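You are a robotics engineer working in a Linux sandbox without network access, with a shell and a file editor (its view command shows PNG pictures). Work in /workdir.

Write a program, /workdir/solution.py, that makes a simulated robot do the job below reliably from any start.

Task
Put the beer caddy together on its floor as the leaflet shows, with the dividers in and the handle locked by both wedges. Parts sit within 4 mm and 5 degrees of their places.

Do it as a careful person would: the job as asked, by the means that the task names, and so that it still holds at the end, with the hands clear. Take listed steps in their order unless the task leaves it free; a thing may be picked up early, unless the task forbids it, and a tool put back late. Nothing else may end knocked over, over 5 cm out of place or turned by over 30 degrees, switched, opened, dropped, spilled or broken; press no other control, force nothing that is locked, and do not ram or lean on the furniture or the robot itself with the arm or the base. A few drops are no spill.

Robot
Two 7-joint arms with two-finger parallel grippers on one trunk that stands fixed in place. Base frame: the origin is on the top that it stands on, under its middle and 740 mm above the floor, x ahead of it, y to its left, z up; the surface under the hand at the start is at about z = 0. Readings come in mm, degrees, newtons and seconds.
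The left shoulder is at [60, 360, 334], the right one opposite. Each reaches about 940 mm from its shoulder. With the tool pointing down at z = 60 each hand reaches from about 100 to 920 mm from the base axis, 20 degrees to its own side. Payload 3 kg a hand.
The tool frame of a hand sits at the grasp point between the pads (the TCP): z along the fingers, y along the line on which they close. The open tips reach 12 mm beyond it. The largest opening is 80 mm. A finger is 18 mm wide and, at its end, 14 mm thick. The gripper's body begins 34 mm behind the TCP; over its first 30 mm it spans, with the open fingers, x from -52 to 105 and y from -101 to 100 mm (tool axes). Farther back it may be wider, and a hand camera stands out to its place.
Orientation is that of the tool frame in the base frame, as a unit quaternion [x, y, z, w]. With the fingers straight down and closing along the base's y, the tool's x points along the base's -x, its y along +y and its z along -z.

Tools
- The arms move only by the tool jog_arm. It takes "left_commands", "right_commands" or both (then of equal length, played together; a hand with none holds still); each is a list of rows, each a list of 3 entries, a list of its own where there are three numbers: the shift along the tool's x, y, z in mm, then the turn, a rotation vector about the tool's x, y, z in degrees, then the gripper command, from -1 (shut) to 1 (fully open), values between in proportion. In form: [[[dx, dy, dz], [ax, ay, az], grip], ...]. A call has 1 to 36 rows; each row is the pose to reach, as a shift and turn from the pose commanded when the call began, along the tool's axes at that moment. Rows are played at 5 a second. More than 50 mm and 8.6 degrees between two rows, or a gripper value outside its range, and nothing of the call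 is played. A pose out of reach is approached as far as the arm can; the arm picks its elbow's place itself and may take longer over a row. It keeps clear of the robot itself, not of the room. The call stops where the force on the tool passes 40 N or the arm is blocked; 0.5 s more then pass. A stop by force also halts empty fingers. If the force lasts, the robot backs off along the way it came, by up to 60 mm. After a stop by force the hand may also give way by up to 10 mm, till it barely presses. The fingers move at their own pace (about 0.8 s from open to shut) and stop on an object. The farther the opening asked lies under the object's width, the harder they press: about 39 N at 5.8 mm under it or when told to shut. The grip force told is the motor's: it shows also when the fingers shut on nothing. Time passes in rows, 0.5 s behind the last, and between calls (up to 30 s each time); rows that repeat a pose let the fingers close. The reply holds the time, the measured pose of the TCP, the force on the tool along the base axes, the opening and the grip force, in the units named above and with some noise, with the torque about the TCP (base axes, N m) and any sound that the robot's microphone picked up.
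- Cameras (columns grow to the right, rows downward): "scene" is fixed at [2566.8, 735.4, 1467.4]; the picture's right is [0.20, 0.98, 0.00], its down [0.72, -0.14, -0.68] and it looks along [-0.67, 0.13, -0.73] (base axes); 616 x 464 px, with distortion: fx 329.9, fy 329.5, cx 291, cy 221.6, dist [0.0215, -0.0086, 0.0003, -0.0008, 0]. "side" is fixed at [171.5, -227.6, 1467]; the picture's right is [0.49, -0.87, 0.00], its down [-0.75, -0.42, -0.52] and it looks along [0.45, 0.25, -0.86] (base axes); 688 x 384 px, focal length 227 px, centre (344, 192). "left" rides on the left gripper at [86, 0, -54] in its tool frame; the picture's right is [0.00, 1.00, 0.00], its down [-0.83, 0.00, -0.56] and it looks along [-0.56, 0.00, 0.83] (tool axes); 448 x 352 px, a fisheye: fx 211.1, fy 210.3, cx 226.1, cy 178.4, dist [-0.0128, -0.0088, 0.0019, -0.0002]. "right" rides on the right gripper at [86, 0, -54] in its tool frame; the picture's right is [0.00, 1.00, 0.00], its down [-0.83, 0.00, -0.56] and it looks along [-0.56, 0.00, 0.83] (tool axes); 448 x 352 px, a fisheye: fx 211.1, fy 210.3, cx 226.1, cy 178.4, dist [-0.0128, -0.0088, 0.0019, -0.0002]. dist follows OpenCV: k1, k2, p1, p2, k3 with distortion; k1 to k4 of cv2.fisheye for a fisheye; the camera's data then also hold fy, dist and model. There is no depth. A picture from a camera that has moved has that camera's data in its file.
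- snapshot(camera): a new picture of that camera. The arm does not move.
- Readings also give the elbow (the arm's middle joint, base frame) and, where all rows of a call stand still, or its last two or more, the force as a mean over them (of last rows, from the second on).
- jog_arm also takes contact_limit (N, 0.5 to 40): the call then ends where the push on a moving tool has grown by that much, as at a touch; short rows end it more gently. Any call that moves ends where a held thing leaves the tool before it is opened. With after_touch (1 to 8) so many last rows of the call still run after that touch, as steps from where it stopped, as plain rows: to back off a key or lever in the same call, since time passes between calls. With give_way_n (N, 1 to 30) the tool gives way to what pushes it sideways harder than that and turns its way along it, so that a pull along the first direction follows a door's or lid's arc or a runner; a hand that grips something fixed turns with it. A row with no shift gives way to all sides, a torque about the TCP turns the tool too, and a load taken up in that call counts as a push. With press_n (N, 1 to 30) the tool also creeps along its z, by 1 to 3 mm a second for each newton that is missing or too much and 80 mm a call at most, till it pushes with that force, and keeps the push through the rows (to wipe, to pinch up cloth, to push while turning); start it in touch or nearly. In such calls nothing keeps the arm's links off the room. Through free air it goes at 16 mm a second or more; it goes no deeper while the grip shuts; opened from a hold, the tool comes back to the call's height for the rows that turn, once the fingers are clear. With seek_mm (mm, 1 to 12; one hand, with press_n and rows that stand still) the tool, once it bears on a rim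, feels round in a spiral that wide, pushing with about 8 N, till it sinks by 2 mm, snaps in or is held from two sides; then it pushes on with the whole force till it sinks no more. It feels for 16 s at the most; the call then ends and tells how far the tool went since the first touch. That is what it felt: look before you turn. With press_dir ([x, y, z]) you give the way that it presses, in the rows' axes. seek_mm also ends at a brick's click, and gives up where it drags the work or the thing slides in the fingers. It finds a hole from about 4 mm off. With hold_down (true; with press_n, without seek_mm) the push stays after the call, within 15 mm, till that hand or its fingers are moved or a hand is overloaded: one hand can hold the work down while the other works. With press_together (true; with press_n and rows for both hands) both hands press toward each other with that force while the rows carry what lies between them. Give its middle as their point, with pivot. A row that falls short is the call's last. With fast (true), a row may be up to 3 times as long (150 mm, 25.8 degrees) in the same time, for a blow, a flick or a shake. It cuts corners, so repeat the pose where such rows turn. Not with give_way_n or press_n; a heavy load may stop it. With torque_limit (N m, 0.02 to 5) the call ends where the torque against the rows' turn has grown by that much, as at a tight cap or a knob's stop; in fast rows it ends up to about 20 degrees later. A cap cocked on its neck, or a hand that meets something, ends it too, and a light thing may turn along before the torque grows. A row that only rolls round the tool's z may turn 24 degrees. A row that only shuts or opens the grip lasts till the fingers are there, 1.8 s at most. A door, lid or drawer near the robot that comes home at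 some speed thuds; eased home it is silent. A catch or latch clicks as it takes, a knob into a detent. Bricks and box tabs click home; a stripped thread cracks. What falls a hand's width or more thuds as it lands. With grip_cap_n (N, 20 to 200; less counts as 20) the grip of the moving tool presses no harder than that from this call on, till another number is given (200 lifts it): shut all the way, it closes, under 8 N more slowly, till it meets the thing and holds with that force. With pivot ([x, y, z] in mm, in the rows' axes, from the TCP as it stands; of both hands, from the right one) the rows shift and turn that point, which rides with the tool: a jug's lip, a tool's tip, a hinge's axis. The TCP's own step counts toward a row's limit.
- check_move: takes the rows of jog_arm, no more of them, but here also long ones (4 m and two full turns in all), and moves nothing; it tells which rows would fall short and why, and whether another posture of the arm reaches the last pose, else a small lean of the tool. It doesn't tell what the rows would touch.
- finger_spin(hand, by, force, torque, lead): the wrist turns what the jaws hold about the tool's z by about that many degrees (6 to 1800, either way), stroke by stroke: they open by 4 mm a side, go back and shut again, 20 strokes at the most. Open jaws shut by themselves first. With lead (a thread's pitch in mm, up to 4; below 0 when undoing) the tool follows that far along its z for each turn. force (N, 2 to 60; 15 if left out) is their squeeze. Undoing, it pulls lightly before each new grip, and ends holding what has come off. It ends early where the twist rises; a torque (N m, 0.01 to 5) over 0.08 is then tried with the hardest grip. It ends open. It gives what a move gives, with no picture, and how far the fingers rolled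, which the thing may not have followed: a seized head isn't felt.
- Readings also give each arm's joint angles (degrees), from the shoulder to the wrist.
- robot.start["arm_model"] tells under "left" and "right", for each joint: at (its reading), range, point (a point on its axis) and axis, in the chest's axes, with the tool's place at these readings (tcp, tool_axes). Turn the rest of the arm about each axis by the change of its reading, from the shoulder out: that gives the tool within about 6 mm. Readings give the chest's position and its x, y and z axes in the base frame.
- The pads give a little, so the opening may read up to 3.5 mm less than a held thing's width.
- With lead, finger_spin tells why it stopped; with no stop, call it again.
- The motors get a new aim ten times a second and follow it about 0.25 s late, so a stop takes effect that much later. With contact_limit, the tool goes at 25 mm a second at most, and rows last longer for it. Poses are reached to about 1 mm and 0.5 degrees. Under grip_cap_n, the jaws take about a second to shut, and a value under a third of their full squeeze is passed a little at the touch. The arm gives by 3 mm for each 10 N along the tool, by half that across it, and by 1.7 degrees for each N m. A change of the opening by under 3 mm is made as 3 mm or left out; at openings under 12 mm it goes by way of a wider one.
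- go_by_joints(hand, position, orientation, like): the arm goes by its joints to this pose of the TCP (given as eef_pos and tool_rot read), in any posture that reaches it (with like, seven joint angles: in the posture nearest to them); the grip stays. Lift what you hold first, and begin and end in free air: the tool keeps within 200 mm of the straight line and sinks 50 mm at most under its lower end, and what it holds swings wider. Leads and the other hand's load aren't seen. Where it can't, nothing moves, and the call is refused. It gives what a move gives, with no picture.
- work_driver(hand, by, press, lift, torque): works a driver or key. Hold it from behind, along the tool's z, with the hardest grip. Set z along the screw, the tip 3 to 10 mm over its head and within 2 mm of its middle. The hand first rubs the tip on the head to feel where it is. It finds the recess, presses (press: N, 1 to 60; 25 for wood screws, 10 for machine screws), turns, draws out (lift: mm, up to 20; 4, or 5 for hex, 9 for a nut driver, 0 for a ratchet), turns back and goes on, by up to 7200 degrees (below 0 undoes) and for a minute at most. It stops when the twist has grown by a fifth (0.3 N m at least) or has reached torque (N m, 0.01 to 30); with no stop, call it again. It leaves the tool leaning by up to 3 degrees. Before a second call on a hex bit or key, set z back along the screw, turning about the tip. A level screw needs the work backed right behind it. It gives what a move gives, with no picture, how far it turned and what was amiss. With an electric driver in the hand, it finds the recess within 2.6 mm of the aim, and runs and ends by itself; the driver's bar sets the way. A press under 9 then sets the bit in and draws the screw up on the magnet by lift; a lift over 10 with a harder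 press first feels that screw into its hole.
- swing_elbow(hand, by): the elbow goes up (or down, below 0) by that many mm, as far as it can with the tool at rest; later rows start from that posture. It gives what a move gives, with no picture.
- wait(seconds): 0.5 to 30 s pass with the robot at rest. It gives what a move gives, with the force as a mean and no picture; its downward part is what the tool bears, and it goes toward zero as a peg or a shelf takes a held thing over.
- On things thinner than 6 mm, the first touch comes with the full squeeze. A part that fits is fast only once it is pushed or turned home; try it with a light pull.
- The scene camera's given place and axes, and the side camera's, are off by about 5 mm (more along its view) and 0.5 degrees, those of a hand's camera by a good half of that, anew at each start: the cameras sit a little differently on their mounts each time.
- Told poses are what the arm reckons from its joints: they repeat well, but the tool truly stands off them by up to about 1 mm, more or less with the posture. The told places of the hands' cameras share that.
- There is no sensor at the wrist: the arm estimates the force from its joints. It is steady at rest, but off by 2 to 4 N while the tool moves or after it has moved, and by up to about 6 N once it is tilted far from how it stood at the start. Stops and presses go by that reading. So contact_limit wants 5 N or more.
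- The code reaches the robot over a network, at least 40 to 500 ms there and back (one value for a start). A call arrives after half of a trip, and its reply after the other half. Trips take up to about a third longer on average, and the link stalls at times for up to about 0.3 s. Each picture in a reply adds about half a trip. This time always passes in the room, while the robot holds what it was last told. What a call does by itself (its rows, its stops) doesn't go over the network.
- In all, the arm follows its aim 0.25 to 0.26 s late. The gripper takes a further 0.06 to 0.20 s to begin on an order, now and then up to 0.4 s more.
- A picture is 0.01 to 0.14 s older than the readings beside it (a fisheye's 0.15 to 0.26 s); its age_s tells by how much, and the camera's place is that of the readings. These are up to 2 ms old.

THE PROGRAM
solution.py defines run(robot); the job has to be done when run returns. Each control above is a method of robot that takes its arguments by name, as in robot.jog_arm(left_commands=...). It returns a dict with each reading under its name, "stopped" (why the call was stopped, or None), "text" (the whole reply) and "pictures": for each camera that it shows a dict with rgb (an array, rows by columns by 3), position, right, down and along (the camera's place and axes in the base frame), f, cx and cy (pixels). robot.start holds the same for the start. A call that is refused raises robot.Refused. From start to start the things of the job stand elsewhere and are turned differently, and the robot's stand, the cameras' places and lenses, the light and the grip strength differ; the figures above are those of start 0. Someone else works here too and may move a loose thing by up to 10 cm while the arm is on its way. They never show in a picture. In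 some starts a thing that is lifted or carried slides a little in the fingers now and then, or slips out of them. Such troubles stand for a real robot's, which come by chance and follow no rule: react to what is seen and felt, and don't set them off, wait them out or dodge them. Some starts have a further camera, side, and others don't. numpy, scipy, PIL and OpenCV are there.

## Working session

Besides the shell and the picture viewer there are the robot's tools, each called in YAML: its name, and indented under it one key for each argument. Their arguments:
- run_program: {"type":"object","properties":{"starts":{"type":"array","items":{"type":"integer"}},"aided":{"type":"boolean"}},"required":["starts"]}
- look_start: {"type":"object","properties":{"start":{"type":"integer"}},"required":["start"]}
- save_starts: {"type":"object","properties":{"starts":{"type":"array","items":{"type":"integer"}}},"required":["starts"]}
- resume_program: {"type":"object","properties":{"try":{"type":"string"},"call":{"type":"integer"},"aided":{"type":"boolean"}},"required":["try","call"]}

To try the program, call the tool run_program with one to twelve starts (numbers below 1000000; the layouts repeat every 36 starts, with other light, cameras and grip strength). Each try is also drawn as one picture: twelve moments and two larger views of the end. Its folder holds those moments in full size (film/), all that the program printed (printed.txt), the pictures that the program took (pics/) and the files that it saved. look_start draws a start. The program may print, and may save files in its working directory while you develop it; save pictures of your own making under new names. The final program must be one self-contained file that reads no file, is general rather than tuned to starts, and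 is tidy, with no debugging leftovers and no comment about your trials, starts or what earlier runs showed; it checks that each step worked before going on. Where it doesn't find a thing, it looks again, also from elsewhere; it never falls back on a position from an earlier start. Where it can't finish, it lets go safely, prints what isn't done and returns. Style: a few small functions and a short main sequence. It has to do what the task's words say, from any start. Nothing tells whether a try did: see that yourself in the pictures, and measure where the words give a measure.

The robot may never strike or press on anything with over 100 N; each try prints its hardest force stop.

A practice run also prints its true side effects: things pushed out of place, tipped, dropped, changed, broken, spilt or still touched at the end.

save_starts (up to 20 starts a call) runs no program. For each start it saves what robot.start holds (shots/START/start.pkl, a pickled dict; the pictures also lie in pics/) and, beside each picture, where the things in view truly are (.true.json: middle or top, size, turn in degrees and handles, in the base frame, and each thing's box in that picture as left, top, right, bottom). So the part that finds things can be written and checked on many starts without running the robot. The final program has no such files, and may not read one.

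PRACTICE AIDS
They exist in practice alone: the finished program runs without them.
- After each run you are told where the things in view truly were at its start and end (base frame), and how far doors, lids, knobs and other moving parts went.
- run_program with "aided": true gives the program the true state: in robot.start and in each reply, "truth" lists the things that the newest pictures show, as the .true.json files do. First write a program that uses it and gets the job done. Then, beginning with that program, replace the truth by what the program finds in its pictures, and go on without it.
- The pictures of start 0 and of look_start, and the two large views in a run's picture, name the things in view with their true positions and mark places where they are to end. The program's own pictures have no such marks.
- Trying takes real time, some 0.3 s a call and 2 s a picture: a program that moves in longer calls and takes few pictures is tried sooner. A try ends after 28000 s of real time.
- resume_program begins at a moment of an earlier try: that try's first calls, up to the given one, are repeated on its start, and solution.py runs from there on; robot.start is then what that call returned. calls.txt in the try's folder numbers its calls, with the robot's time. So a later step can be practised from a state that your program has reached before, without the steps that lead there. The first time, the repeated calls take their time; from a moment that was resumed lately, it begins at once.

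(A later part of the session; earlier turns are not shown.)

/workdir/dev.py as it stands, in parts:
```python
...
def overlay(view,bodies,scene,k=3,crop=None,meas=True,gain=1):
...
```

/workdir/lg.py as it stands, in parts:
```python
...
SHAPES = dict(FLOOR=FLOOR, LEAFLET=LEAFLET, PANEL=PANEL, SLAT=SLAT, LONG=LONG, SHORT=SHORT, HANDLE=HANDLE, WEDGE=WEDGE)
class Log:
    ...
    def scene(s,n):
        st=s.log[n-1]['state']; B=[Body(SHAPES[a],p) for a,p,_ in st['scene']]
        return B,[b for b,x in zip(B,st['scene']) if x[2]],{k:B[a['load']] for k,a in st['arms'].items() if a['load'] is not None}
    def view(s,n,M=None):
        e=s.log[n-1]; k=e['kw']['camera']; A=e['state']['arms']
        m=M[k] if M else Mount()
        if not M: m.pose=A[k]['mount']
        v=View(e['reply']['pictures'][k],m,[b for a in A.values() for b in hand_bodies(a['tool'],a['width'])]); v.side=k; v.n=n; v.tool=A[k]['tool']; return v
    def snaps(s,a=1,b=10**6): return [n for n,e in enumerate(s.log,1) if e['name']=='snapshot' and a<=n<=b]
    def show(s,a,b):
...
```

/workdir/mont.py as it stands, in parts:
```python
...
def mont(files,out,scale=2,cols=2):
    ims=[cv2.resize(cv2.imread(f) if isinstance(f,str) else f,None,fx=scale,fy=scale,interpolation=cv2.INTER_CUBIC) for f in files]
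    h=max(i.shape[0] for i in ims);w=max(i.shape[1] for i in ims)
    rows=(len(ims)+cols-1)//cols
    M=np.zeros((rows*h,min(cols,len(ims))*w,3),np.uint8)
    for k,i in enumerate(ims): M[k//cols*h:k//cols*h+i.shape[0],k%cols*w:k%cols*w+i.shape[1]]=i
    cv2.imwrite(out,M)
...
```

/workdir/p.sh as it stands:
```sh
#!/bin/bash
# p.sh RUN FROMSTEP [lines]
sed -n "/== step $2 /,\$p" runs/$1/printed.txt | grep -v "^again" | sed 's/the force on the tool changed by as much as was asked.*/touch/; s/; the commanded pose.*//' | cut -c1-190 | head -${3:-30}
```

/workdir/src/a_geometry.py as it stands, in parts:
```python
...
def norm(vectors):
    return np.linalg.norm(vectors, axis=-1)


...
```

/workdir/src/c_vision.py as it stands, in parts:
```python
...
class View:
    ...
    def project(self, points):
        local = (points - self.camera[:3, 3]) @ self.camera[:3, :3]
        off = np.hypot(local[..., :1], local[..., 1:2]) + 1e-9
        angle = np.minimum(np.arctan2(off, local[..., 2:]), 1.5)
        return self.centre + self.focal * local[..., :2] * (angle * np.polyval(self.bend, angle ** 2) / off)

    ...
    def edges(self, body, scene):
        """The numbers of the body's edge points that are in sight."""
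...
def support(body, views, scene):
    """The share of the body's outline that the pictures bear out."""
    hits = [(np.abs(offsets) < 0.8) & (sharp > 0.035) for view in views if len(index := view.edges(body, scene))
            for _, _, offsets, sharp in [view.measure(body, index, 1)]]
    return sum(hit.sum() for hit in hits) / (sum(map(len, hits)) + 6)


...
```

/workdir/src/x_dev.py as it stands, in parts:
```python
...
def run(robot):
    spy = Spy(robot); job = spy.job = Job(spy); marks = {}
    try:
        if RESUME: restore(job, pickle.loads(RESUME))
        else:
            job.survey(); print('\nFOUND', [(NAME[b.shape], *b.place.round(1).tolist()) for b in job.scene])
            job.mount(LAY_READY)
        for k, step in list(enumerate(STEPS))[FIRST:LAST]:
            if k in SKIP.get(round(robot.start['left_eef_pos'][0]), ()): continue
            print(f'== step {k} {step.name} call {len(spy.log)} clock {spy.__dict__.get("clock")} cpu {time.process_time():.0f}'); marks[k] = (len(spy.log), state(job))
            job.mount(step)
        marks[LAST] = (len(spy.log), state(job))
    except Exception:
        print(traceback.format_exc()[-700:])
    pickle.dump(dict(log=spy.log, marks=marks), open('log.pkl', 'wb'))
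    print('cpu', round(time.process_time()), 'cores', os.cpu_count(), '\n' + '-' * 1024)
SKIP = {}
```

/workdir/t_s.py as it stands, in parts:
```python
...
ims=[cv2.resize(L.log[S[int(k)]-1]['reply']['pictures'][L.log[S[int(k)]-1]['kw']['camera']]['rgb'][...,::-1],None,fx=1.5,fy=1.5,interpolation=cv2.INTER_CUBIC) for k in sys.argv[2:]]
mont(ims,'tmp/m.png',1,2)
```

run_program:
  starts: [6,7,8,9]

```text
start 6: the program ran to its end; ended at 783 s after 535 calls; force stops 0; side effects: none; picture: runs/016_start6/film.png
truly, at the start (base frame, mm): end panel middle [850.0, -300.0, 145.0], turned 90.0 degrees; side slat middle [820.0, -110.0, 23.0], turned -90.0 degrees; side slat middle [782.0, -110.0, 23.0], turned -90.0 degrees; side slat middle [744.0, -110.0, 23.0], turned -90.0 degrees; short divider middle [875.0, -130.0, 49.0], turned -90.0 degrees; walnut wedge middle [730.0, -285.0, 36.0], turned 0.0 degrees; end panel middle [270.0, -300.0, 145.0], turned 90.0 degrees; side slat middle [376.0, -110.0, 23.0], turned -90.0 degrees; side slat middle [338.0, -110.0, 23.0], turned -90.0 degrees; side slat middle [300.0, -110.0, 23.0], turned -90.0 degrees; short divider middle [921.0, -130.0, 49.0], turned -90.0 degrees; walnut wedge middle [390.0, -285.0, 36.0], turned -180.0 degrees; long divider middle [225.0, -120.0, 52.0], turned -90.0 degrees; handle bar middle [569.0, -6.0, 9.0], turned -170.0 degrees; caddy leaflet middle [531.0, -448.0, 133.0], turned 180.0 degrees; caddy floor middle [560.0, -165.0, 9.0], turned 180.0 degrees
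truly, at the end (base frame, mm): end panel middle [665.0, -165.0, 143.0], turned -180.0 degrees; side slat middle [820.0, -110.0, 23.0], turned -90.0 degrees; side slat middle [782.0, -110.0, 23.0], turned -90.0 degrees; side slat middle [744.0, -110.0, 23.0], turned -90.0 degrees; short divider middle [875.0, -130.0, 49.0], turned -90.0 degrees; walnut wedge middle [680.0, -164.0, 263.0], turned 0.0 degrees; end panel middle [452.0, -165.0, 143.0], turned 0.0 degrees; side slat middle [376.0, -110.0, 23.0], turned -90.0 degrees; side slat middle [338.0, -110.0, 23.0], turned -90.0 degrees; side slat middle [300.0, -110.0, 23.0], turned -90.0 degrees; short divider middle [921.0, -130.0, 49.0], turned -90.0 degrees; walnut wedge middle [430.0, -165.0, 261.0], turned 179.0 degrees; long divider middle [225.0, -120.0, 52.0], turned -90.0 degrees; handle bar middle [554.0, -165.0, 252.0], turned 0.0 degrees
 1.5  0.0 10.0] nudge [0.0 0.0 0.0] free True [0.4 0.4 1.2] lag -0.6 sway [ 1.4 -0.6] pose [ 1.3  0.0  9.4 -0.1  0.3  0.0] seat [0.5 0.1]
placed [ 0.6  0.9 -0.8 -0.4  0.0  0.1] 0.66 [ 0.8 -1.2]
pressed [-1.7 -0.4 10.8] [-0.2 -0.6  7.9  0.3 -0.0 -0.0]
placed [-1.0 -0.3 -0.4 -0.0 -1.0 -0.0] 0.59 [ 0.0 -1.4]
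centre [ 4.8  0.2  0.0 -0.0 -0.0  0.1] [ 0.0 -2.1]
width 19.4 force [-0.7  0.6  0.8]
  held [-12.0   0.2  -0.0  -0.0   0.0   0.1] [-4.1  1.2]
centre [-11.2   0.3  -0.0  -0.0   0.0   0.1] [-3.5  0.6]
width 19.4 force [0.2 1.0 1.2]
  held [ 8.7 -0.2 -0.0  0.0  0.0  0.0] [2.1 4.7]
centre [11.0  0.1 -0.0 -0.0  0.0  0.0] [0.0 6.8]
width 19.4 force [ 0.6 -0.2  1.7]
  held [ 2.0  0.2 -0.0 -0.0 -0.0 -0.0] [-9.5  0.8]
centre [ 3.4  0.1 -0.0 -0.0 -0.0  0.0] [0.0 0.8]
width 19.4 force [-0.7  0.9  1.3]
  held [-10.5   0.2  -0.0  -0.0   0.0   0.1] [-3.3  2.1]
TROUBLE the handle does not stay in the middle
again [ 531.8 -427.9  136.6] 0.99
again [ 744.3 -109.7   23.8] 0.9
again [ 376.7 -109.8   22.6] 0.94
again [ 782.0 -109.8   24.1] 0.91
again [ 339.0 -109.9   23.0] 0.91
again [ 301.1 -109.6   23.6] 0.91
again [ 819.6 -109.7   24.8] 0.9
again [ 225.3 -119.3   50.9] 0.66
again [ 875.7 -130.5   49.7] 0.83
again [ 922.5 -130.5   41.9] 0.9
Traceback (most recent call last):
  File "solution.py", line 1315, in run
    job.mount(step)
    ~~~~~~~~~^^^^^^
  File "solution.py", line 1274, in mount
    raise Trouble("gave up")
<run_path>.Trouble: gave up

cpu 99 cores 2 
----------------------------------------------------------------------------------------------------------------------------------------------------------------------------------------------------------------------------------------------------------------------------------------------------------------------------------------------------------------------------------------------------------------------------------------------------------------------------------------------------------------------------------------------------------------------------------------------------------------------------------------------------------------------------------------------------------------------------------------------------------------------------------------------------------------------------------------------------------------------------------------------------------------------------------------------------------------------------------------------------------------------------------------------------------------

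start 7: the program ran to its end; ended at 564 s after 337 calls; force stops 0; side effects: none; picture: runs/016_start7/film.png
truly, at the start (base frame, mm): end panel middle [850.0, -300.0, 145.0], turned 90.0 degrees; side slat middle [820.0, -110.0, 23.0], turned -90.0 degrees; side slat middle [781.0, -73.0, 19.0], turned -91.0 degrees; side slat middle [744.0, -110.0, 23.0], turned -90.0 degrees; short divider middle [875.0, -130.0, 49.0], turned -90.0 degrees; walnut wedge middle [730.0, -285.0, 36.0], turned 0.0 degrees; end panel middle [270.0, -300.0, 145.0], turned 90.0 degrees; side slat middle [376.0, -110.0, 23.0], turned -90.0 degrees; side slat middle [338.0, -110.0, 23.0], turned -90.0 degrees; side slat middle [300.0, -110.0, 23.0], turned -90.0 degrees; short divider middle [921.0, -130.0, 49.0], turned -90.0 degrees; walnut wedge middle [389.0, -285.0, 36.0], turned 180.0 degrees; long divider middle [225.0, -120.0, 52.0], turned -90.0 degrees; handle bar middle [573.0, -19.0, 9.0], turned 173.0 degrees; caddy leaflet middle [532.0, -442.0, 133.0], turned -177.0 degrees; caddy floor middle [560.0, -165.0, 9.0], turned 180.0 degrees
truly, at the end (base frame, mm): end panel middle [668.0, -165.0, 143.0], turned 180.0 degrees; side slat middle [820.0, -110.0, 23.0], turned -90.0 degrees; side slat middle [781.0, -73.0, 19.0], turned -91.0 degrees; side slat middle [744.0, -110.0, 23.0], turned -90.0 degrees; short divider middle [875.0, -130.0, 49.0], turned -90.0 degrees; walnut wedge middle [730.0, -285.0, 36.0], turned 0.0 degrees; end panel middle [452.0, -165.0, 143.0], turned 0.0 degrees; side slat middle [376.0, -110.0, 23.0], turned -90.0 degrees; side slat middle [338.0, -110.0, 23.0], turned -90.0 degrees; side slat middle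 [300.0, -110.0, 23.0], turned -90.0 degrees; short divider middle [921.0, -130.0, 49.0], turned -90.0 degrees; long divider middle [225.0, -120.0, 52.0], turned -90.0 degrees; handle bar middle [562.0, -165.0, 252.0], turned 0.0 degrees
0.98
again [780.3 -73.4  19.8] 0.87
again [ 818.7 -110.1   23.9] 0.91
again [ 375.6 -109.2   22.5] 0.89
again [ 337.5 -110.5   22.3] 0.85
again [ 299.4 -110.8   22.0] 0.88
again [ 743.2 -110.2   23.3] 0.81
again [ 224.7 -119.0   52.3] 0.62
again [ 873.9 -130.8   49.6] 0.84
again [ 920.5 -130.8   49.5] 0.74
again [ 389.0 -286.2   35.7] 0.65
again [ 730.9 -285.6   35.9] 0.53
TROUBLE no handle is in sight
again [ 529.9 -422.5  136.5] 0.99
again [779.9 -73.8  19.9] 0.88
again [ 818.3 -110.4   24.2] 0.88
again [ 375.3 -110.3   21.6] 0.84
again [ 337.0 -110.5   21.1] 0.9
again [ 298.8 -111.2   20.4] 0.9
again [ 742.7 -110.3   23.9] 0.83
again [ 224.3 -118.9   52.6] 0.67
again [ 873.4 -130.9   49.8] 0.89
again [ 919.9 -130.9   49.8] 0.76
again [ 388.3 -285.7   35.7] 0.57
again [ 731.3 -285.6   36.4] 0.48
TROUBLE no handle is in sight
again [ 530.1 -422.6  136.6] 0.99
again [780.4 -73.6  19.5] 0.88
again [ 818.7 -110.4   23.9] 0.89
again [ 375.1 -109.6   20.9] 0.84
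again [ 336.9 -110.6   20.6] 0.87
again [ 298.6 -111.6   19.9] 0.87
again [ 743.0 -110.2   23.7] 0.84
again [ 224.5 -119.2   53.0] 0.66
again [ 873.8 -130.8   49.7] 0.87
again [ 920.2 -130.9   49.8] 0.78
again [ 388.5 -285.8   35.8] 0.67
again [ 731.0 -285.5   36.9] 0.54
Traceback (most recent call last):
  File "solution.py", line 1315, in run
    job.mount(step)
    ~~~~~~~~~^^^^^^
  File "solution.py", line 1274, in mount
    raise Trouble("gave up")
<run_path>.Trouble: gave up

cpu 77 cores 2 
----------------------------------------------------------------------------------------------------------------------------------------------------------------------------------------------------------------------------------------------------------------------------------------------------------------------------------------------------------------------------------------------------------------------------------------------------------------------------------------------------------------------------------------------------------------------------------------------------------------------------------------------------------------------------------------------------------------------------------------------------------------------------------------------------------------------------------------------------------------------------------------------------------------------------------------------------------------------------------------------------------------------------------------------------------------

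start 8: the program ran to its end; ended at 411 s after 225 calls; force stops 0; side effects: cd long is still touched; picture: runs/016_start8/film.png
truly, at the start (base frame, mm): end panel middle [850.0, -300.0, 145.0], turned 90.0 degrees; side slat middle [820.0, -110.0, 23.0], turned -90.0 degrees; side slat middle [782.0, -110.0, 23.0], turned -90.0 degrees; side slat middle [744.0, -110.0, 23.0], turned -90.0 degrees; short divider middle [875.0, -130.0, 49.0], turned -90.0 degrees; walnut wedge middle [730.0, -285.0, 36.0], turned 0.0 degrees; end panel middle [270.0, -300.0, 145.0], turned 90.0 degrees; side slat middle [376.0, -110.0, 23.0], turned -90.0 degrees; side slat middle [338.0, -110.0, 23.0], turned -90.0 degrees; side slat middle [300.0, -110.0, 23.0], turned -90.0 degrees; short divider middle [921.0, -130.0, 49.0], turned -90.0 degrees; walnut wedge middle [390.0, -285.0, 36.0], turned -180.0 degrees; long divider middle [225.0, -120.0, 52.0], turned -90.0 degrees; handle bar middle [566.0, -51.0, 9.0], turned 179.0 degrees; caddy leaflet middle [584.0, -443.0, 133.0], turned 180.0 degrees; caddy floor middle [560.0, -165.0, 9.0], turned 180.0 degrees
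truly, at the end (base frame, mm): end panel middle [669.0, -165.0, 143.0], turned -180.0 degrees; side slat middle [820.0, -110.0, 23.0], turned -90.0 degrees; side slat middle [782.0, -110.0, 23.0], turned -90.0 degrees; side slat middle [744.0, -110.0, 23.0], turned -90.0 degrees; short divider middle [875.0, -130.0, 49.0], turned -90.0 degrees; walnut wedge middle [730.0, -285.0, 36.0], turned 0.0 degrees; end panel middle [452.0, -165.0, 143.0], turned 0.0 degrees; side slat middle [376.0, -110.0, 23.0], turned -90.0 degrees; side slat middle [338.0, -110.0, 23.0], turned -90.0 degrees; side slat middle [300.0, -110.0, 23.0], turned -90.0 degrees; short divider middle [921.0, -130.0, 49.0], turned -90.0 degrees; walnut wedge middle [390.0, -285.0, 36.0], turned -180.0 degrees; long divider middle [562.0, -164.0, 61.0], turned 180.0 degrees; handle bar middle [516.0, 17.0, 9.0], turned -180.0 degrees; caddy floor middle [560.0, -165.0, 9.0], turned -180.0 degrees; caddy leaflet middle [584.0, -443.0, 133.0], turned 180.0 degrees
45, 0.37, 0.27] in hand 0.43 [-0.5 -0.5 -0.3  0.0 -0.1 -0.0] lean [-2.7, -0.2]
stop [ 0.0  0.0 -0.5] nudge [ 0.0 -0.5  0.0] free False [-1.6  0.5  4.0] lag 4.3 sway [-10.9   0.8] pose [-0.1 -0.5  3.0  0.3  0.4  0.1] seat [0.0 0.0]
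[0.36, 0.3, 0.0] in hand 0.44 [ 0.2  0.1  0.2 -0.0 -0.0  0.0] lean [-2.0, -0.3]
stop [ 0.0  0.0 -0.5] nudge [0.5 0.0 0.0] free True [-7.2 -0.3 10.2] lag 2.9 sway [-8.3  1.4] pose [-0.6  0.9  1.7 -0.0 -0.4 -0.2] seat [0.0 0.0]
[0.26, 0.0, 0.0] in hand 0.46 [-0.1  0.1 -0.0  0.0 -0.3  0.0] lean [-3.0, -0.2]
stop [ 0.0  0.0 -0.5] nudge [-0.5  0.0 -0.0] free True [-3.3  0.3  7.8] lag 3.2 sway [-12.4   0.8] pose [-0.8  0.8  1.3 -0.1 -0.8 -0.1] seat [0.0 0.0]
[0.41, 0.41, 0.38] TROUBLE the part in the hand is not to be made out
  File "solution.py", line 1315, in run
    job.mount(step)
    ~~~~~~~~~^^^^^^
  File "solution.py", line 1268, in mount
    return self.carry(hold.arm, step)
           ~~~~~~~~~~^^^^^^^^^^^^^^^^
  File "solution.py", line 1245, in carry
    return self.insert(puts[0], step)
           ~~~~~~~~~~~^^^^^^^^^^^^^^^
  File "solution.py", line 1180, in insert
    self.advance(put, before, stop, way)
    ~~~~~~~~~~~~^^^^^^^^^^^^^^^^^^^^^^^^
  File "solution.py", line 1159, in advance
    self.measure(arm)
    ~~~~~~~~~~~~^^^^^
  File "solution.py", line 1116, in measure
    raise Trouble("the part in the hand is not to be made out")
<run_path>.Trouble: the part in the hand is not to be made out

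cpu 75 cores 2 
----------------------------------------------------------------------------------------------------------------------------------------------------------------------------------------------------------------------------------------------------------------------------------------------------------------------------------------------------------------------------------------------------------------------------------------------------------------------------------------------------------------------------------------------------------------------------------------------------------------------------------------------------------------------------------------------------------------------------------------------------------------------------------------------------------------------------------------------------------------------------------------------------------------------------------------------------------------------------------------------------------------------------------------------------------------

start 9: the program ran to its end; ended at 781 s after 465 calls; force stops 0; side effects: none; picture: runs/016_start9/film.png
truly, at the start (base frame, mm): end panel middle [850.0, -300.0, 145.0], turned 90.0 degrees; side slat middle [820.0, -110.0, 23.0], turned -90.0 degrees; side slat middle [782.0, -110.0, 23.0], turned -90.0 degrees; side slat middle [744.0, -110.0, 23.0], turned -90.0 degrees; short divider middle [875.0, -130.0, 49.0], turned -90.0 degrees; walnut wedge middle [730.0, -285.0, 36.0], turned 0.0 degrees; end panel middle [270.0, -300.0, 145.0], turned 90.0 degrees; side slat middle [376.0, -110.0, 23.0], turned -90.0 degrees; side slat middle [338.0, -110.0, 23.0], turned -90.0 degrees; side slat middle [300.0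, -110.0, 23.0], turned -90.0 degrees; short divider middle [921.0, -130.0, 49.0], turned -90.0 degrees; walnut wedge middle [390.0, -285.0, 36.0], turned -180.0 degrees; long divider middle [225.0, -120.0, 52.0], turned -90.0 degrees; handle bar middle [573.0, -8.0, 9.0], turned 170.0 degrees; caddy floor middle [560.0, -165.0, 9.0], turned 180.0 degrees; caddy leaflet middle [613.0, -436.0, 133.0], turned -176.0 degrees
truly, at the end (base frame, mm): end panel middle [668.0, -165.0, 143.0], turned 180.0 degrees; side slat middle [820.0, -110.0, 23.0], turned -90.0 degrees; side slat middle [782.0, -110.0, 23.0], turned -90.0 degrees; side slat middle [744.0, -110.0, 23.0], turned -90.0 degrees; short divider middle [595.0, -164.0, 63.0], turned -90.0 degrees; walnut wedge middle [730.0, -285.0, 36.0], turned 0.0 degrees; end panel middle [452.0, -165.0, 143.0], turned 0.0 degrees; side slat middle [376.0, -110.0, 23.0], turned -90.0 degrees; side slat middle [338.0, -110.0, 23.0], turned -90.0 degrees; side slat middle [300.0, -110.0, 23.0], turned -90.0 degrees; short divider middle [526.0, -164.0, 63.0], turned 90.0 degrees; long divider middle [560.0, -165.0, 60.0], turned 180.0 degrees; handle bar middle [561.0, -166.0, 252.0], turned 0.0 degrees
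-0.4 -0.0  0.0  0.0 -0.0] [ 9.7 -1.2]
centre [ 0.5 -0.3 -0.0  0.0 -0.0 -0.1] [ 0.0 -1.2]
== step 12 wedge call 364 clock 609.7 cpu 97
[0.42, 0.27, 0.09] TROUBLE the part is no longer where it was seen
again [ 610.7 -417.0  136.9] 0.98
again [ 781.4 -110.2   23.2] 0.89
again [ 819.3 -110.2   23.4] 0.9
again [ 375.5 -110.2   22.2] 0.92
again [ 337.6 -110.0   22.6] 0.9
again [ 743.7 -110.2   22.7] 0.79
again [ 299.8 -110.3   23.1] 0.91
again [ 730.1 -285.1   36.0] 0.58
again [ 389.0 -284.7   35.3] 0.62
[0.22, 0.2, 0.13] TROUBLE the part is no longer where it was seen
again [ 610.8 -417.0  136.9] 0.98
again [ 781.5 -110.3   23.1] 0.89
again [ 819.3 -110.2   23.5] 0.9
again [ 375.6 -110.3   22.4] 0.91
again [ 337.8 -110.1   22.8] 0.91
again [ 743.8 -110.6   22.4] 0.8
again [ 299.9 -110.5   23.3] 0.91
again [ 730.4 -285.1   36.1] 0.53
again [ 389.0 -285.6   35.3] 0.68
[0.22, 0.2, 0.2] TROUBLE the part is no longer where it was seen
again [ 610.6 -416.9  136.8] 0.99
again [ 781.4 -110.2   23.1] 0.88
again [ 819.0 -110.2   23.6] 0.9
again [ 375.6 -110.0   22.5] 0.92
again [ 337.8 -110.6   22.8] 0.92
again [ 743.7 -110.5   22.4] 0.8
again [ 300.0 -110.2   23.4] 0.91
again [ 729.7 -284.9   36.2] 0.58
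again [ 389.1 -285.9   35.4] 0.7
Traceback (most recent call last):
  File "solution.py", line 1315, in run
    job.mount(step)
    ~~~~~~~~~^^^^^^
  File "solution.py", line 1274, in mount
    raise Trouble("gave up")
<run_path>.Trouble: gave up

cpu 106 cores 2 
----------------------------------------------------------------------------------------------------------------------------------------------------------------------------------------------------------------------------------------------------------------------------------------------------------------------------------------------------------------------------------------------------------------------------------------------------------------------------------------------------------------------------------------------------------------------------------------------------------------------------------------------------------------------------------------------------------------------------------------------------------------------------------------------------------------------------------------------------------------------------------------------------------------------------------------------------------------------------------------------------------------------------------------------------------------
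```

```bash
cd /workdir; sed -i "s/'-' \* 1024/'-' * 2048/" src/x_dev.py; ./p.sh 016_start6 11 48; echo; ./p.sh 016_start7 11 32
```

```text
== step 11 handle call 134 clock 221.2 cpu 50
[0.93] pick right [515.1  16.9   9.5] moved [-0.1  0.6 -0.3  0.0  0.0  0.1]
width 19.4 force [0.0 1.3 0.1]
REFUSED go_by_joints it found no way there; nothing moved
REFUSED go_by_joints it found no way there; nothing moved
REFUSED go_by_joints it found no way there; nothing moved
[0.47, 0.44, 0.42] in hand 0.48 [ 0.9  0.8 -4.4  0.0 -1.9 -0.0] lean [0.0, 0.5]
width 19.4 force [-2.6  1.6  2.8]
in hand 0.73 [-0.4 -0.2 -0.5  0.2 -0.1  0.1] lean [-0.2, 0.2]
in hand 0.83 [-1.9 -0.1  0.2 -0.0 -0.2 -0.0] lean [-0.2, 0.2]
stop [-260.0    0.0    0.0] nudge [0.0 0.0 0.0] free True [-2.0 -0.1  0.6] lag 2.1 sway [-0.6 -0.8] pose [-262.0   -0.7   -0.1   -0.1   -0.2   -0.3] seat [ 0.0 -0.0]
in hand 0.74 [ 0.4  0.2 -0.3  0.0  0.1  0.0] lean [-0.2, 0.4]
stop [-236.0    0.0    0.0] nudge [0.0 0.0 0.0] free True [-2.5 -0.6 -0.3] lag -0.1 sway [-0.6 -1.4] pose [-235.9   -0.7    0.0   -0.1   -0.1   -0.2] seat [ 0.0 -0.0]
in hand 0.82 [ 0.4  0.2  0.1  0.0 -0.1 -0.0] lean [-0.2, 0.5]
stop [-48.0   0.0   0.0] nudge [0.0 0.0 0.0] free True [-4.1  0.0  0.2] lag 0.1 sway [-0.6 -2.1] pose [-48.1  -0.2  -0.1  -0.1  -0.1  -0.2] seat [ 0.0 -0.0]
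in hand 0.83 [ 0.9 -0.2  0.5  0.0  0.0 -0.0] lean [-0.2, 0.5]
stop [-21.0   0.0   0.0] nudge [0.0 0.0 0.0] free True [-3.7 -0.2 -0.5] lag -0.4 sway [-0.6 -2.1] pose [-20.5  -0.4   0.3  -0.1   0.0  -0.2] seat [ 0.0 -0.0]
centre [-9.3 -0.0 -0.1  0.0 -0.0 -0.0] [-0.6 -1.4]
width 19.4 force [-3.5  1.7  0.8]
  held [-9.6 -0.4 -0.0  0.0  0.0 -0.0] [  4.7 -10.3]
centre [-11.3   0.2  -0.0  -0.0   0.0  -0.0] [ 1.4 -0.6]
width 19.4 force [-3.6  0.8 -0.9]
  held [-1.3  0.0 -0.0 -0.0  0.0  0.0] [  0.6 -10.3]
centre [-1.0  0.1 -0.0 -0.0  0.0  0.0] [-1.2  0.0]
== step 12 wedge call 227 clock 351.3 cpu 63
[0.38, 0.29, 0.09] TROUBLE the part is no longer where it was seen
[0.56, 0.24, 0.18] pick left [ 390.1 -286.5   35.5] moved [-0.0 -0.8  0.0 -0.1  0.0 -3.2]
width 20.4 force [-1.8 -0.5  0.6]
[0.47, 0.42, 0.38] in hand 0.54 [-1.1 -1.0  1.3 -0.2  0.0 -0.0] lean [0.0, -0.0]
[0.63, 0.51, 0.46] in hand 0.68 [ 0.2 -0.6  1.1  0.8  0.0  0.0] lean [0.0, -0.0]
stop [ 3.0  0.0 32.0] nudge [0.0 0.0 0.0] free True [-3.1  1.3 -0.3] lag 0.9 sway [0.0 0.0] pose [ 3.0 -0.8 32.8  0.8  0.2 -0.2] seat [0.1 0.2]
[0.56, 0.49, 0.26] in hand 0.57 [-0.4  0.1  0.0 -0.1 -0.0  0.0] lean [-0.2, -0.2]
stop [ 3.0  0.0 22.0] nudge [0.0 0.0 0.0] free True [-3.6  1.1  0.6] lag 0.2 sway [-0.6  0.6] pose [ 2.8  0.3 22.1  0.1  0.3 -0.2] seat [-0.2  0.2]
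[0.25, 0.22, 0.18] in hand 0.49 [ 0.2 -0.4 -0.3  0.2 -0.0  0.0] lean [0.0, -0.0]
stop [ 1.5  0.0 10.0] nudge [0.0 0.0 0.0] free True [-3.6  1.6  0.0] lag -0.0 sway [0.0 0.0] pose [ 1.3 -0.9  9.9  0.2  0.3 -0.2] seat [-0.1  0.3]
placed [-0.2  0.5  9.9 -0.5 -0.3 -0.1] 0.35 [0.6 0.0]
pressed [-3.4  2.8 10.8] [-0.5  0.6  7.6 -0.1 -0.2 -0.2]
placed [-0.3  0.2  9.9 -0.2 -0.2 -0.2] 0.3 [1.2 0.0]
centre [ 7.1 -0.0 -0.1 -0.0 -0.0  0.0] [1.2 0.0]
width 19.4 force [-2.7  0.2  0.8]
  held [-7.3 -0.3 -0.0 -0.0  0.0  0.0] [-6.8  0.6]
centre [-7.4 -0.2 -0.1 -0.0  0.0  0.0] [-1.2  0.0]
width 19.4 force [-1.9  1.3  0.1]
  held [ 0.1 -0.4 -0.0  0.0  0.0 -0.0] [1.4 0.6]
centre [-0.5 -0.2 -0.1 -0.0  0.0 -0.0] [0.8 0.0]
== step 13 wedge call 339 clock 500.8 cpu 78
[0.4, 0.2, 0.18] TROUBLE the part is no longer where it was seen
[0.4, 0.27, 0.22] TROUBLE the part is no longer where it was seen

== step 11 handle call 134 clock 251.0 cpu 58
[0.9] pick right [515.6  16.8   9.8] moved [ 0.0 -0.4 -0.4 -0.0 -0.0 -0.1]
width 19.6 force [0.3 0.2 2.4]
REFUSED go_by_joints it found no way there; nothing moved
REFUSED go_by_joints it found no way there; nothing moved
REFUSED go_by_joints it found no way there; nothing moved
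[0.4, 0.38, 0.37] in hand 0.55 [ 0.1 -0.3 -0.6  0.0 -0.6 -0.0] lean [-0.4, 0.4]
width 19.6 force [-3.3  0.3 -1.6]
in hand 0.76 [-0.9 -0.7 -0.4  0.1 -0.4 -0.2] lean [-0.4, 0.5]
in hand 0.8 [-0.3 -0.4  0.3 -0.0 -0.1 -0.0] lean [-0.4, 0.6]
stop [-260.0    0.0    0.0] nudge [0.0 0.0 0.0] free True [-0.2 -0.3 -0.4] lag 0.7 sway [-1.4 -2.7] pose [-260.7   -0.4    1.0    0.0   -0.2   -0.2] seat [-0.0  0.0]
in hand 0.8 [ 0.3  0.1 -0.1 -0.0  0.1 -0.0] lean [-0.4, 0.6]
stop [-236.0    0.0    0.0] nudge [0.0 0.0 0.0] free True [ 0.7 -1.5  0.6] lag -0.4 sway [-1.4 -2.7] pose [-235.6   -0.5    0.4    0.0   -0.1   -0.2] seat [-0.0  0.0]
in hand 0.82 [-0.8  0.0 -0.4  0.0 -0.2  0.0] lean [-0.4, -0.0]
stop [-48.0   0.0   0.0] nudge [0.0 0.0 0.0] free True [ 0.7  0.2 -0.6] lag 1.4 sway [-1.4  0.0] pose [-49.4   0.0  -0.5   0.0  -0.1  -0.2] seat [-0.0  0.0]
in hand 0.85 [-1.5 -0.2 -1.0  0.0 -0.0 -0.0] lean [1.8, -2.7]
stop [-21.0   0.0   0.0] nudge [0.0 0.0 0.0] free True [-0.9 -1.0 -3.0] lag 1.7 sway [ 7.6 11.1] pose [-22.6  -0.5  -0.4   0.0  -0.2  -0.2] seat [-0.0  0.0]
centre [-12.4  -0.2  -0.1   0.0  -0.0   0.0] [-2.1  0.6]
width 19.6 force [ 0.6 -0.4  1.1]
  held [-13.3  -0.1  -0.0  -0.0   0.0  -0.1] [0.8 0.0]
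centre [-11.3  -0.1  -0.0  -0.0   0.0   0.0] [ 0.8 -0.6]
width 19.6 force [ 0.4 -0.6 -0.1]
  held [-7.2  0.1 -0.0 -0.0  0.0 -0.0] [2.1 0.6]
centre [-9.5  0.0 -0.0 -0.0  0.0  0.0] [0.6 0.6]
width 19.6 force [ 0.3 -2.7  0.5]
  held [ 1.5 -0.1 -0.0 -0.0  0.0 -0.1] [ 8.9 -2.7]
centre [ 4.8  0.2 -0.0 -0.0  0.0 -0.0] [ 1.4 -0.8]
width 19.6 force [ 0.4 -1.6  1.1]
  held [-0.9  0.5 -0.0 -0.0  0.0  0.0] [0.6 0.8]
TROUBLE the handle does not stay in the middle
TROUBLE no handle is in sight
TROUBLE no handle is in sight
```

```bash
cd /workdir && ./p.sh 016_start8 8 22; echo; ./p.sh 016_start9 8 75
```

```text
== step 8 long divider call 134 clock 267.9 cpu 54
[0.67, 0.24, 0.18] pick right [ 228.1 -120.1   51.2] moved [0.7 4.0 0.4 0.2 0.0 1.0]
width 4.7 force [0.9 0.4 2.0]
[0.36, 0.34, 0.33] in hand 0.54 [-1.3  0.5  0.9 -0.0  0.1 -0.0] lean [0.2, -0.0]
[0.55, 0.42, 0.36] in hand 0.57 [-1.6  0.0  0.5 -0.0  0.3 -0.0] lean [-0.2, -0.0]
stop [  0.0   0.0 130.0] nudge [0.0 0.0 0.0] free True [0.2 1.7 2.2] lag 2.1 sway [-0.6  0.0] pose [ -1.7  -0.2 131.3   0.1   0.4   0.2] seat [0.0 0.0]
[0.26, 0.17, 0.0] in hand 0.41 [ 0.2  0.1 -0.3  0.0  0.3  0.0] lean [-2.0, -0.0]
stop [ 0.0  0.0 14.0] nudge [0.0 0.0 0.0] free True [0.2 0.8 1.8] lag 0.2 sway [-8.3  0.0] pose [ 0.3  0.4 13.9  0.2  2.7  0.2] seat [0.0 0.0]
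  #163 stopped in row 5 (right hand): touch
[0.39, 0.33, 0.3] in hand 0.5 [ 0.2  0.6 -0.2 -0.0 -0.7  0.0] lean [3.5, -0.2]
stop [2.0 0.0 5.5] nudge [0.0 0.0 0.0] free False [0.7 0.2 1.4] lag 3.9 sway [14.4  0.6] pose [1.2 0.9 8.6 0.2 2.0 0.2] seat [0.0 0.0]
  #169 stopped in row 5 (right hand): touch
[0.31, 0.24, 0.2] in hand 0.42 [ 0.8 -0.4 -1.0  0.0 -0.2 -0.0] lean [-2.0, -0.2]
stop [2.0 0.0 5.5] nudge [0.0 0.0 0.0] free False [1.1 1.6 1.0] lag 2.5 sway [-8.3  0.6] pose [1.9 0.1 7.8 0.1 2.4 0.2] seat [0.0 0.0]
[0.34, 0.34, 0.3] in hand 0.48 [-0.0  0.0  0.3 -0.0 -0.5  0.0] lean [4.0, -0.2]
stop [2.0 0.0 5.5] nudge [0.0 0.5 0.0] free True [-2.6  0.7  4.9] lag 3.7 sway [16.5  0.8] pose [2.2 0.9 7.8 0.0 1.7 0.1] seat [0.0 0.0]
[0.34, 0.33, 0.3] in hand 0.42 [-0.4  0.1 -0.3  0.0 -0.9 -0.0] lean [-2.4, -0.2]
stop [2.0 0.0 5.5] nudge [ 0.0 -0.5  0.0] free True [-0.5  1.6  0.3] lag 1.5 sway [-9.7  0.6] pose [ 1.2 -0.1  5.3  0.0  1.5  0.2] seat [0.0 0.0]
[0.41, 0.3, 0.28] in hand 0.4 [ 0.0 -0.1  0.2  0.0  0.0  0.0] lean [4.0, -0.2]
stop [ 0.0  0.0 -0.5] nudge [0.0 0.0 0.0] free True [-0.6  1.0  7.5] lag 2.6 sway [16.5  0.8] pose [ 0.0  0.7  1.5  0.0 -0.4 -0.1] seat [0.0 0.0]
[0.44, 0.3, 0.29] in hand 0.42 [-0.2 -0.0  0.4  0.0 -0.2 -0.0] lean [-2.2, -0.2]
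stop [ 0.0  0.0 -0.5] nudge [0.0 0.0 0.0] free True [0.5 0.1 6.1] lag 2.9 sway [-8.9  0.8] pose [-0.0  0.5  1.6  0.0 -0.5 -0.1] seat [0.0 0.0]

== step 8 long divider call 134 clock 244.2 cpu 47
[0.71, 0.48, 0.4] pick right [ 225.0 -120.0   51.9] moved [ 0.1  0.8  0.2 -0.1 -0.0 -0.1]
width 4.8 force [ 0.6 -0.5  2.6]
[0.46, 0.42, 0.42] in hand 0.63 [-1.6  0.3  1.9 -0.0 -0.3 -0.0] lean [0.0, -0.0]
[0.46, 0.45, 0.45] in hand 0.64 [-0.0 -0.1  0.5  0.0 -0.5  0.0] lean [0.0, -0.2]
stop [  0.0   0.0 130.0] nudge [0.0 0.0 0.0] free True [-0.9 -0.6  0.9] lag 2.0 sway [0.0 0.6] pose [  0.3  -0.2 130.9   0.0  -0.6   0.2] seat [ 0.0 -0.0]
[0.0, 0.0, 0.0] in hand 0.49 [ 0.8 -0.1 -1.2 -0.0  0.5 -0.0] lean [-0.6, -0.3]
stop [ 0.0  0.0 14.0] nudge [0.0 0.0 0.0] free True [-1.3 -0.8  1.3] lag 0.5 sway [-2.7  1.4] pose [ 1.1 -0.3 13.4  0.1  3.1  0.2] seat [ 0.0 -0.0]
[0.0, 0.0, 0.0] in hand 0.48 [ 0.8 -0.1 -1.3 -0.0 -0.9 -0.0] lean [0.2, -0.0]
stop [2.0 0.0 5.5] nudge [0.0 0.0 0.0] free True [-1.3 -0.4  2.2] lag 1.3 sway [0.6 0.0] pose [ 2.6 -0.1  4.9 -0.1  1.4  0.2] seat [ 0.0 -0.0]
[0.45, 0.35, 0.31] in hand 0.54 [ 0.5 -0.1  0.2  0.0 -0.4 -0.0] lean [-0.2, -0.5]
stop [ 0.0  0.0 -0.5] nudge [0.0 0.0 0.0] free True [-1.2 -0.9  5.5] lag 3.0 sway [-0.6  2.1] pose [ 1.0  0.4  1.7 -0.1 -0.5  0.0] seat [ 0.0 -0.0]
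[0.41, 0.32, 0.21] in hand 0.53 [ 0.3  0.2 -0.3  0.0  0.2  0.0] lean [-0.3, -0.5]
stop [ 0.0  0.0 -0.5] nudge [0.0 0.0 0.0] free True [ 0.1 -0.3  4.1] lag 1.8 sway [-1.2  2.1] pose [ 1.0  0.3  1.2 -0.1 -0.1 -0.1] seat [ 0.0 -0.0]
placed [ 0.9 -0.1  0.5 -0.4 -0.4 -0.2] 0.54 [0.6 0.0]
== step 9 short divider call 183 clock 328.0 cpu 62
[0.53, 0.29, 0.21] pick right [ 874.5 -130.3   48.5] moved [-0.0 -1.6  0.0 -0.1 -0.0 -0.1]
width 5.5 force [-3.5 -0.9  1.9]
in hand 0.71 [-1.2 -0.5  1.0  0.0  0.1 -0.0] lean [0.2, -0.0]
[0.62, 0.57, 0.53] in hand 0.66 [ 1.2  0.2  2.0 -0.0  0.3  0.1] lean [0.2, -0.0]
stop [  0.0   0.0 120.0] nudge [0.0 0.0 0.0] free True [ 1.9 -0.4  1.7] lag 2.2 sway [0.6 0.0] pose [  1.6   0.3 121.9  -0.0   0.3  -0.1] seat [ 0.0 -0.0]
[0.6, 0.56, 0.52] in hand 0.62 [-0.6  0.3 -1.0  0.0 -0.5 -0.0] lean [0.0, -0.0]
stop [ 0.0  0.0 92.0] nudge [0.0 0.0 0.0] free True [0.7 0.2 2.1] lag -0.2 sway [0.0 0.0] pose [-0.3  0.0 91.1  0.1 -0.7 -0.1] seat [ 0.0 -0.0]
[0.6, 0.59, 0.58] in hand 0.69 [-0.1  0.3 -0.3 -0.0  0.6  0.0] lean [0.0, -0.0]
stop [ 0.0  0.0 75.0] nudge [0.0 0.0 0.0] free True [0.2 0.5 2.4] lag 0.8 sway [0.0 0.0] pose [-0.1  0.2 75.3 -0.1  0.4 -0.1] seat [ 0.0 -0.0]
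[0.69, 0.62, 0.6] in hand 0.69 [-0.8 -0.1 -0.4  0.0 -0.3 -0.0] lean [0.0, 0.3]
stop [ 0.0  0.0 34.0] nudge [0.0 0.0 0.0] free True [ 1.5 -0.4  2.6] lag 0.7 sway [ 0.0 -1.2] pose [-0.6  0.2 34.3  0.2 -0.3 -0.1] seat [ 0.0 -0.0]
placed [ 0.7 -0.1  1.6 -0.3 -0.3  0.2] 0.72 [0.6 0.0]
== step 10 short divider call 224 clock 391.3 cpu 72
[0.65, 0.57, 0.39] pick right [ 921.0 -130.6   48.8] moved [ 0.1 -1.3  0.1  0.3 -0.0 -0.4]
width 14.8 force [-5.9 -2.2  5.1]
REFUSED go_by_joints it found no way there; nothing moved
[0.45, 0.43, 0.36] in hand 0.44 [ 2.8 -0.7  0.6  0.0 -0.8 -0.0] lean [-0.2, 0.3]
[0.52, 0.43, 0.41] in hand 0.5 [-0.2  0.2 -0.7 -0.0 -2.8 -0.0] lean [-0.2, 0.2]
stop [  0.0   0.0 120.0] nudge [0.0 0.0 0.0] free True [-1.5  0.0  0.6] lag 2.9 sway [-0.6 -0.8] pose [ -0.8   0.0 119.5  -0.0  -2.9  -0.2] seat [0.0 0.0]
[0.53, 0.44, 0.38] in hand 0.53 [-0.0 -0.4 -0.1 -0.0 -0.7  0.0] lean [-0.2, 0.3]
stop [  0.0   0.0 120.0] nudge [0.0 0.0 0.0] free True [-0.4 -0.2  0.5] lag 1.5 sway [-0.6 -1.4] pose [  0.0  -0.0 120.4   0.0  -0.9  -0.1] seat [0.0 0.0]
[0.58, 0.48, 0.44] in hand 0.58 [ 0.0  0.3 -0.1  0.0  0.3 -0.0] lean [0.0, 0.2]
stop [ 0.0  0.0 92.0] nudge [0.0 0.0 0.0] free True [-0.1 -0.9  1.0] lag 0.7 sway [ 0.0 -0.8] pose [-0.5  0.4 92.1  0.0  0.6 -0.1] seat [0.0 0.0]
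in hand 0.75 [ 0.1 -0.1 -0.1  0.0 -0.3  0.0] lean [-0.2, 0.3]
stop [ 0.0  0.0 75.0] nudge [0.0 0.0 0.0] free True [-0.9 -0.2  1.5] lag 1.0 sway [-0.6 -1.4] pose [ 0.0 -0.1 75.6 -0.2 -0.3 -0.1] seat [0.0 0.0]
in hand 0.73 [ 0.1 -0.5  0.6  0.0 -0.2 -0.0] lean [-0.5, 0.6]
stop [ 0.0  0.0 34.0] nudge [0.0 0.0 0.0] free True [ 0.0 -0.1  0.7] lag 1.2 sway [-2.1 -2.7] pose [ 0.2 -0.8 34.8  0.3 -0.3 -0.2] seat [0.0 0.0]
placed [-0.7 -0.3  1.1  0.4 -0.5 -0.1] 0.62 [ 0.0 -1.4]
== step 11 handle call 273 clock 466.4 cpu 83
[0.94] pick right [515.4  17.6   9.8] moved [-0.3 -1.5 -0.5 -0.0 -0.0 -0.2]
width 19.6 force [ 0.0 -0.6  1.5]
REFUSED go_by_joints it found no way there; nothing moved
REFUSED go_by_joints it found no way there; nothing moved
REFUSED go_by_joints it found no way there; nothing moved
[0.44, 0.43, 0.4] in hand 0.61 [-1.4 -0.9 -1.4  0.0 -0.1 -0.1] lean [-0.2, 0.2]
width 19.6 force [-1.1  8.0  0.7]
[0.78, 0.72, 0.66] in hand 0.38 [-1.8 -1.0  6.4  0.1 -2.7 -0.1] lean [-0.3, 0.3]
in hand 0.78 [-0.5 -0.1 -0.3 -0.0 -0.0 -0.0] lean [-0.3, 0.3]
stop [-260.0    0.0    0.0] nudge [0.0 0.0 0.0] free True [ 0.8 -0.7  0.3] lag 0.3 sway [-1.4 -1.4] pose [-260.2    0.5   -0.2   -0.1   -0.1    0.2] seat [ 0.0 -0.0]
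in hand 0.77 [-0.0 -0.2 -0.5  0.0  0.1  0.0] lean [-0.3, -0.2]
stop [-236.0    0.0    0.0] nudge [0.0 0.0 0.0] free True [ 0.6 -0.3 -1.0] lag -0.4 sway [-1.4  0.6] pose [-235.5   -0.0   -0.0   -0.1    0.1    0.1] seat [ 0.0 -0.0]
in hand 0.81 [ 1.3  0.2 -0.8  0.0  0.6  0.0] lean [-0.2, -1.0]
stop [-48.0   0.0   0.0] nudge [0.0 0.0 0.0] free True [ 0.2 -0.9  0.2] lag -1.3 sway [-0.6  4.1] pose [-46.6   0.6  -0.7  -0.0   0.6   0.1] seat [ 0.0 -0.0]
in hand 0.83 [ 0.5 -0.5  0.4 -0.0  0.0  0.0] lean [-0.2, -1.0]
stop [-21.0   0.0   0.0] nudge [0.0 0.0 0.0] free True [ 1.0 -0.2 -1.8] lag -0.2 sway [-0.6  4.1] pose [-20.8  -0.8   0.3  -0.0   0.0  -0.0] seat [ 0.0 -0.0]
centre [-10.1  -0.3  -0.1   0.0   0.0  -0.1] [-0.6  4.1]
width 19.6 force [ 0.7 -0.2  0.6]
  held [-12.1  -0.4  -0.0   0.0   0.0  -0.1] [ 9.1 10.9]
centre [-11.4  -0.2  -0.0   0.0  -0.0  -0.1] [-0.6 -0.6]
width 19.6 force [ 1.4 -0.5  0.8]
  held [-0.2 -0.4 -0.0  0.0  0.0 -0.0] [ 9.7 -1.2]
centre [ 0.5 -0.3 -0.0  0.0 -0.0 -0.1] [ 0.0 -1.2]
== step 12 wedge call 364 clock 609.7 cpu 97
[0.42, 0.27, 0.09] TROUBLE the part is no longer where it was seen
[0.22, 0.2, 0.13] TROUBLE the part is no longer where it was seen
[0.22, 0.2, 0.2] TROUBLE the part is no longer where it was seen
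Traceback (most recent call last):
  File "solution.py", line 1315, in run
    job.mount(step)
```

```bash
cd /workdir && cat > t_l.py <<'EOF'
from lg import *
L=Log(sys.argv[1]); a,b=int(sys.argv[2]),int(sys.argv[3])
print(' '.join(f"{n}{L.log[n-1]['kw']['camera'][0]}:{L.log[n-1]['where'][0 if len(sys.argv)>4 else 1]}" for n in L.snaps(a,b)))
EOF
cat > t_z.py <<'EOF'
# t_z.py SHAPE K SIZE RUN:n,n  -> zoomed raw + overlay around the nearest/held body
from lg import *
ims=[]; sh=SHAPES[sys.argv[1]]; k=int(sys.argv[2]); S=int(sys.argv[3])
for spec in sys.argv[4:]:
    run,ns=spec.split(':'); L=Log(run)
    for n in map(int,ns.split(',')):
        v=L.view(n); m=next(j for j in range(n,len(L.log)+1) if L.log[j-1]['name']!='snapshot' or j==len(L.log)); B,built,loads=L.scene(m)
        b=min((b for b in B if b.shape is sh),key=lambda b:(b not in loads.values(),norm(b.place-v.tool[:3,3])))
        c=v.project(b.place).astype(int).clip(S,(448-S,352-S)); crop=(c[0]-S,c[1]-S,c[0]+S,c[1]+S)
        ims+=[overlay(v,[],B,k,crop),overlay(v,[b]+built,B,k,crop)]; print(n,round(support(b,[v],B),2),len(v.edges(b,B)))
mont(ims,'tmp/m.png',1,4)
EOF
python t_l.py 016_start6 227 480
```

```text
227r:centre_handle 231l:mount 242l:tour 245l:tour 248l:tour 252r:tour 256r:tour 259r:tour 265l:mount 275l:measure 276r:measure 280l:measure 281r:measure 285l:measure 286r:measure 290l:measure 291r:measure 296l:check 297r:check 305l:check 306r:check 308l:centre_handle 309r:centre_handle 316l:centre_handle 317r:centre_handle 323l:centre_handle 324r:centre_handle 331l:centre_handle 332r:centre_handle 338l:centre_handle 339r:centre_handle 344r:mount 354l:tour 357l:tour 360l:tour 365r:tour 369r:tour 372r:tour 376r:mount 386l:tour 389l:tour 392l:tour 396r:tour 400r:tour 403r:tour 407r:mount 416r:measure 417l:measure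 421r:measure 422l:measure 426r:measure 427l:measure 431r:measure 432l:measure 437r:check 438l:check 447r:check 448l:check 450r:centre_handle 451l:centre_handle 458r:centre_handle 459l:centre_handle 465r:centre_handle 466l:centre_handle 473r:centre_handle 474l:centre_handle 480r:centre_handle
```

```bash
cd /workdir && python t_z.py WEDGE 4 45 016_start6:231,344,280,281,290,291,306,448
```

```text
231 0.47 39
344 0.04 39
280 0.45 34
281 0.64 30
290 0.38 26
291 0.45 23
306 0.21 32
448 0.63 32
```

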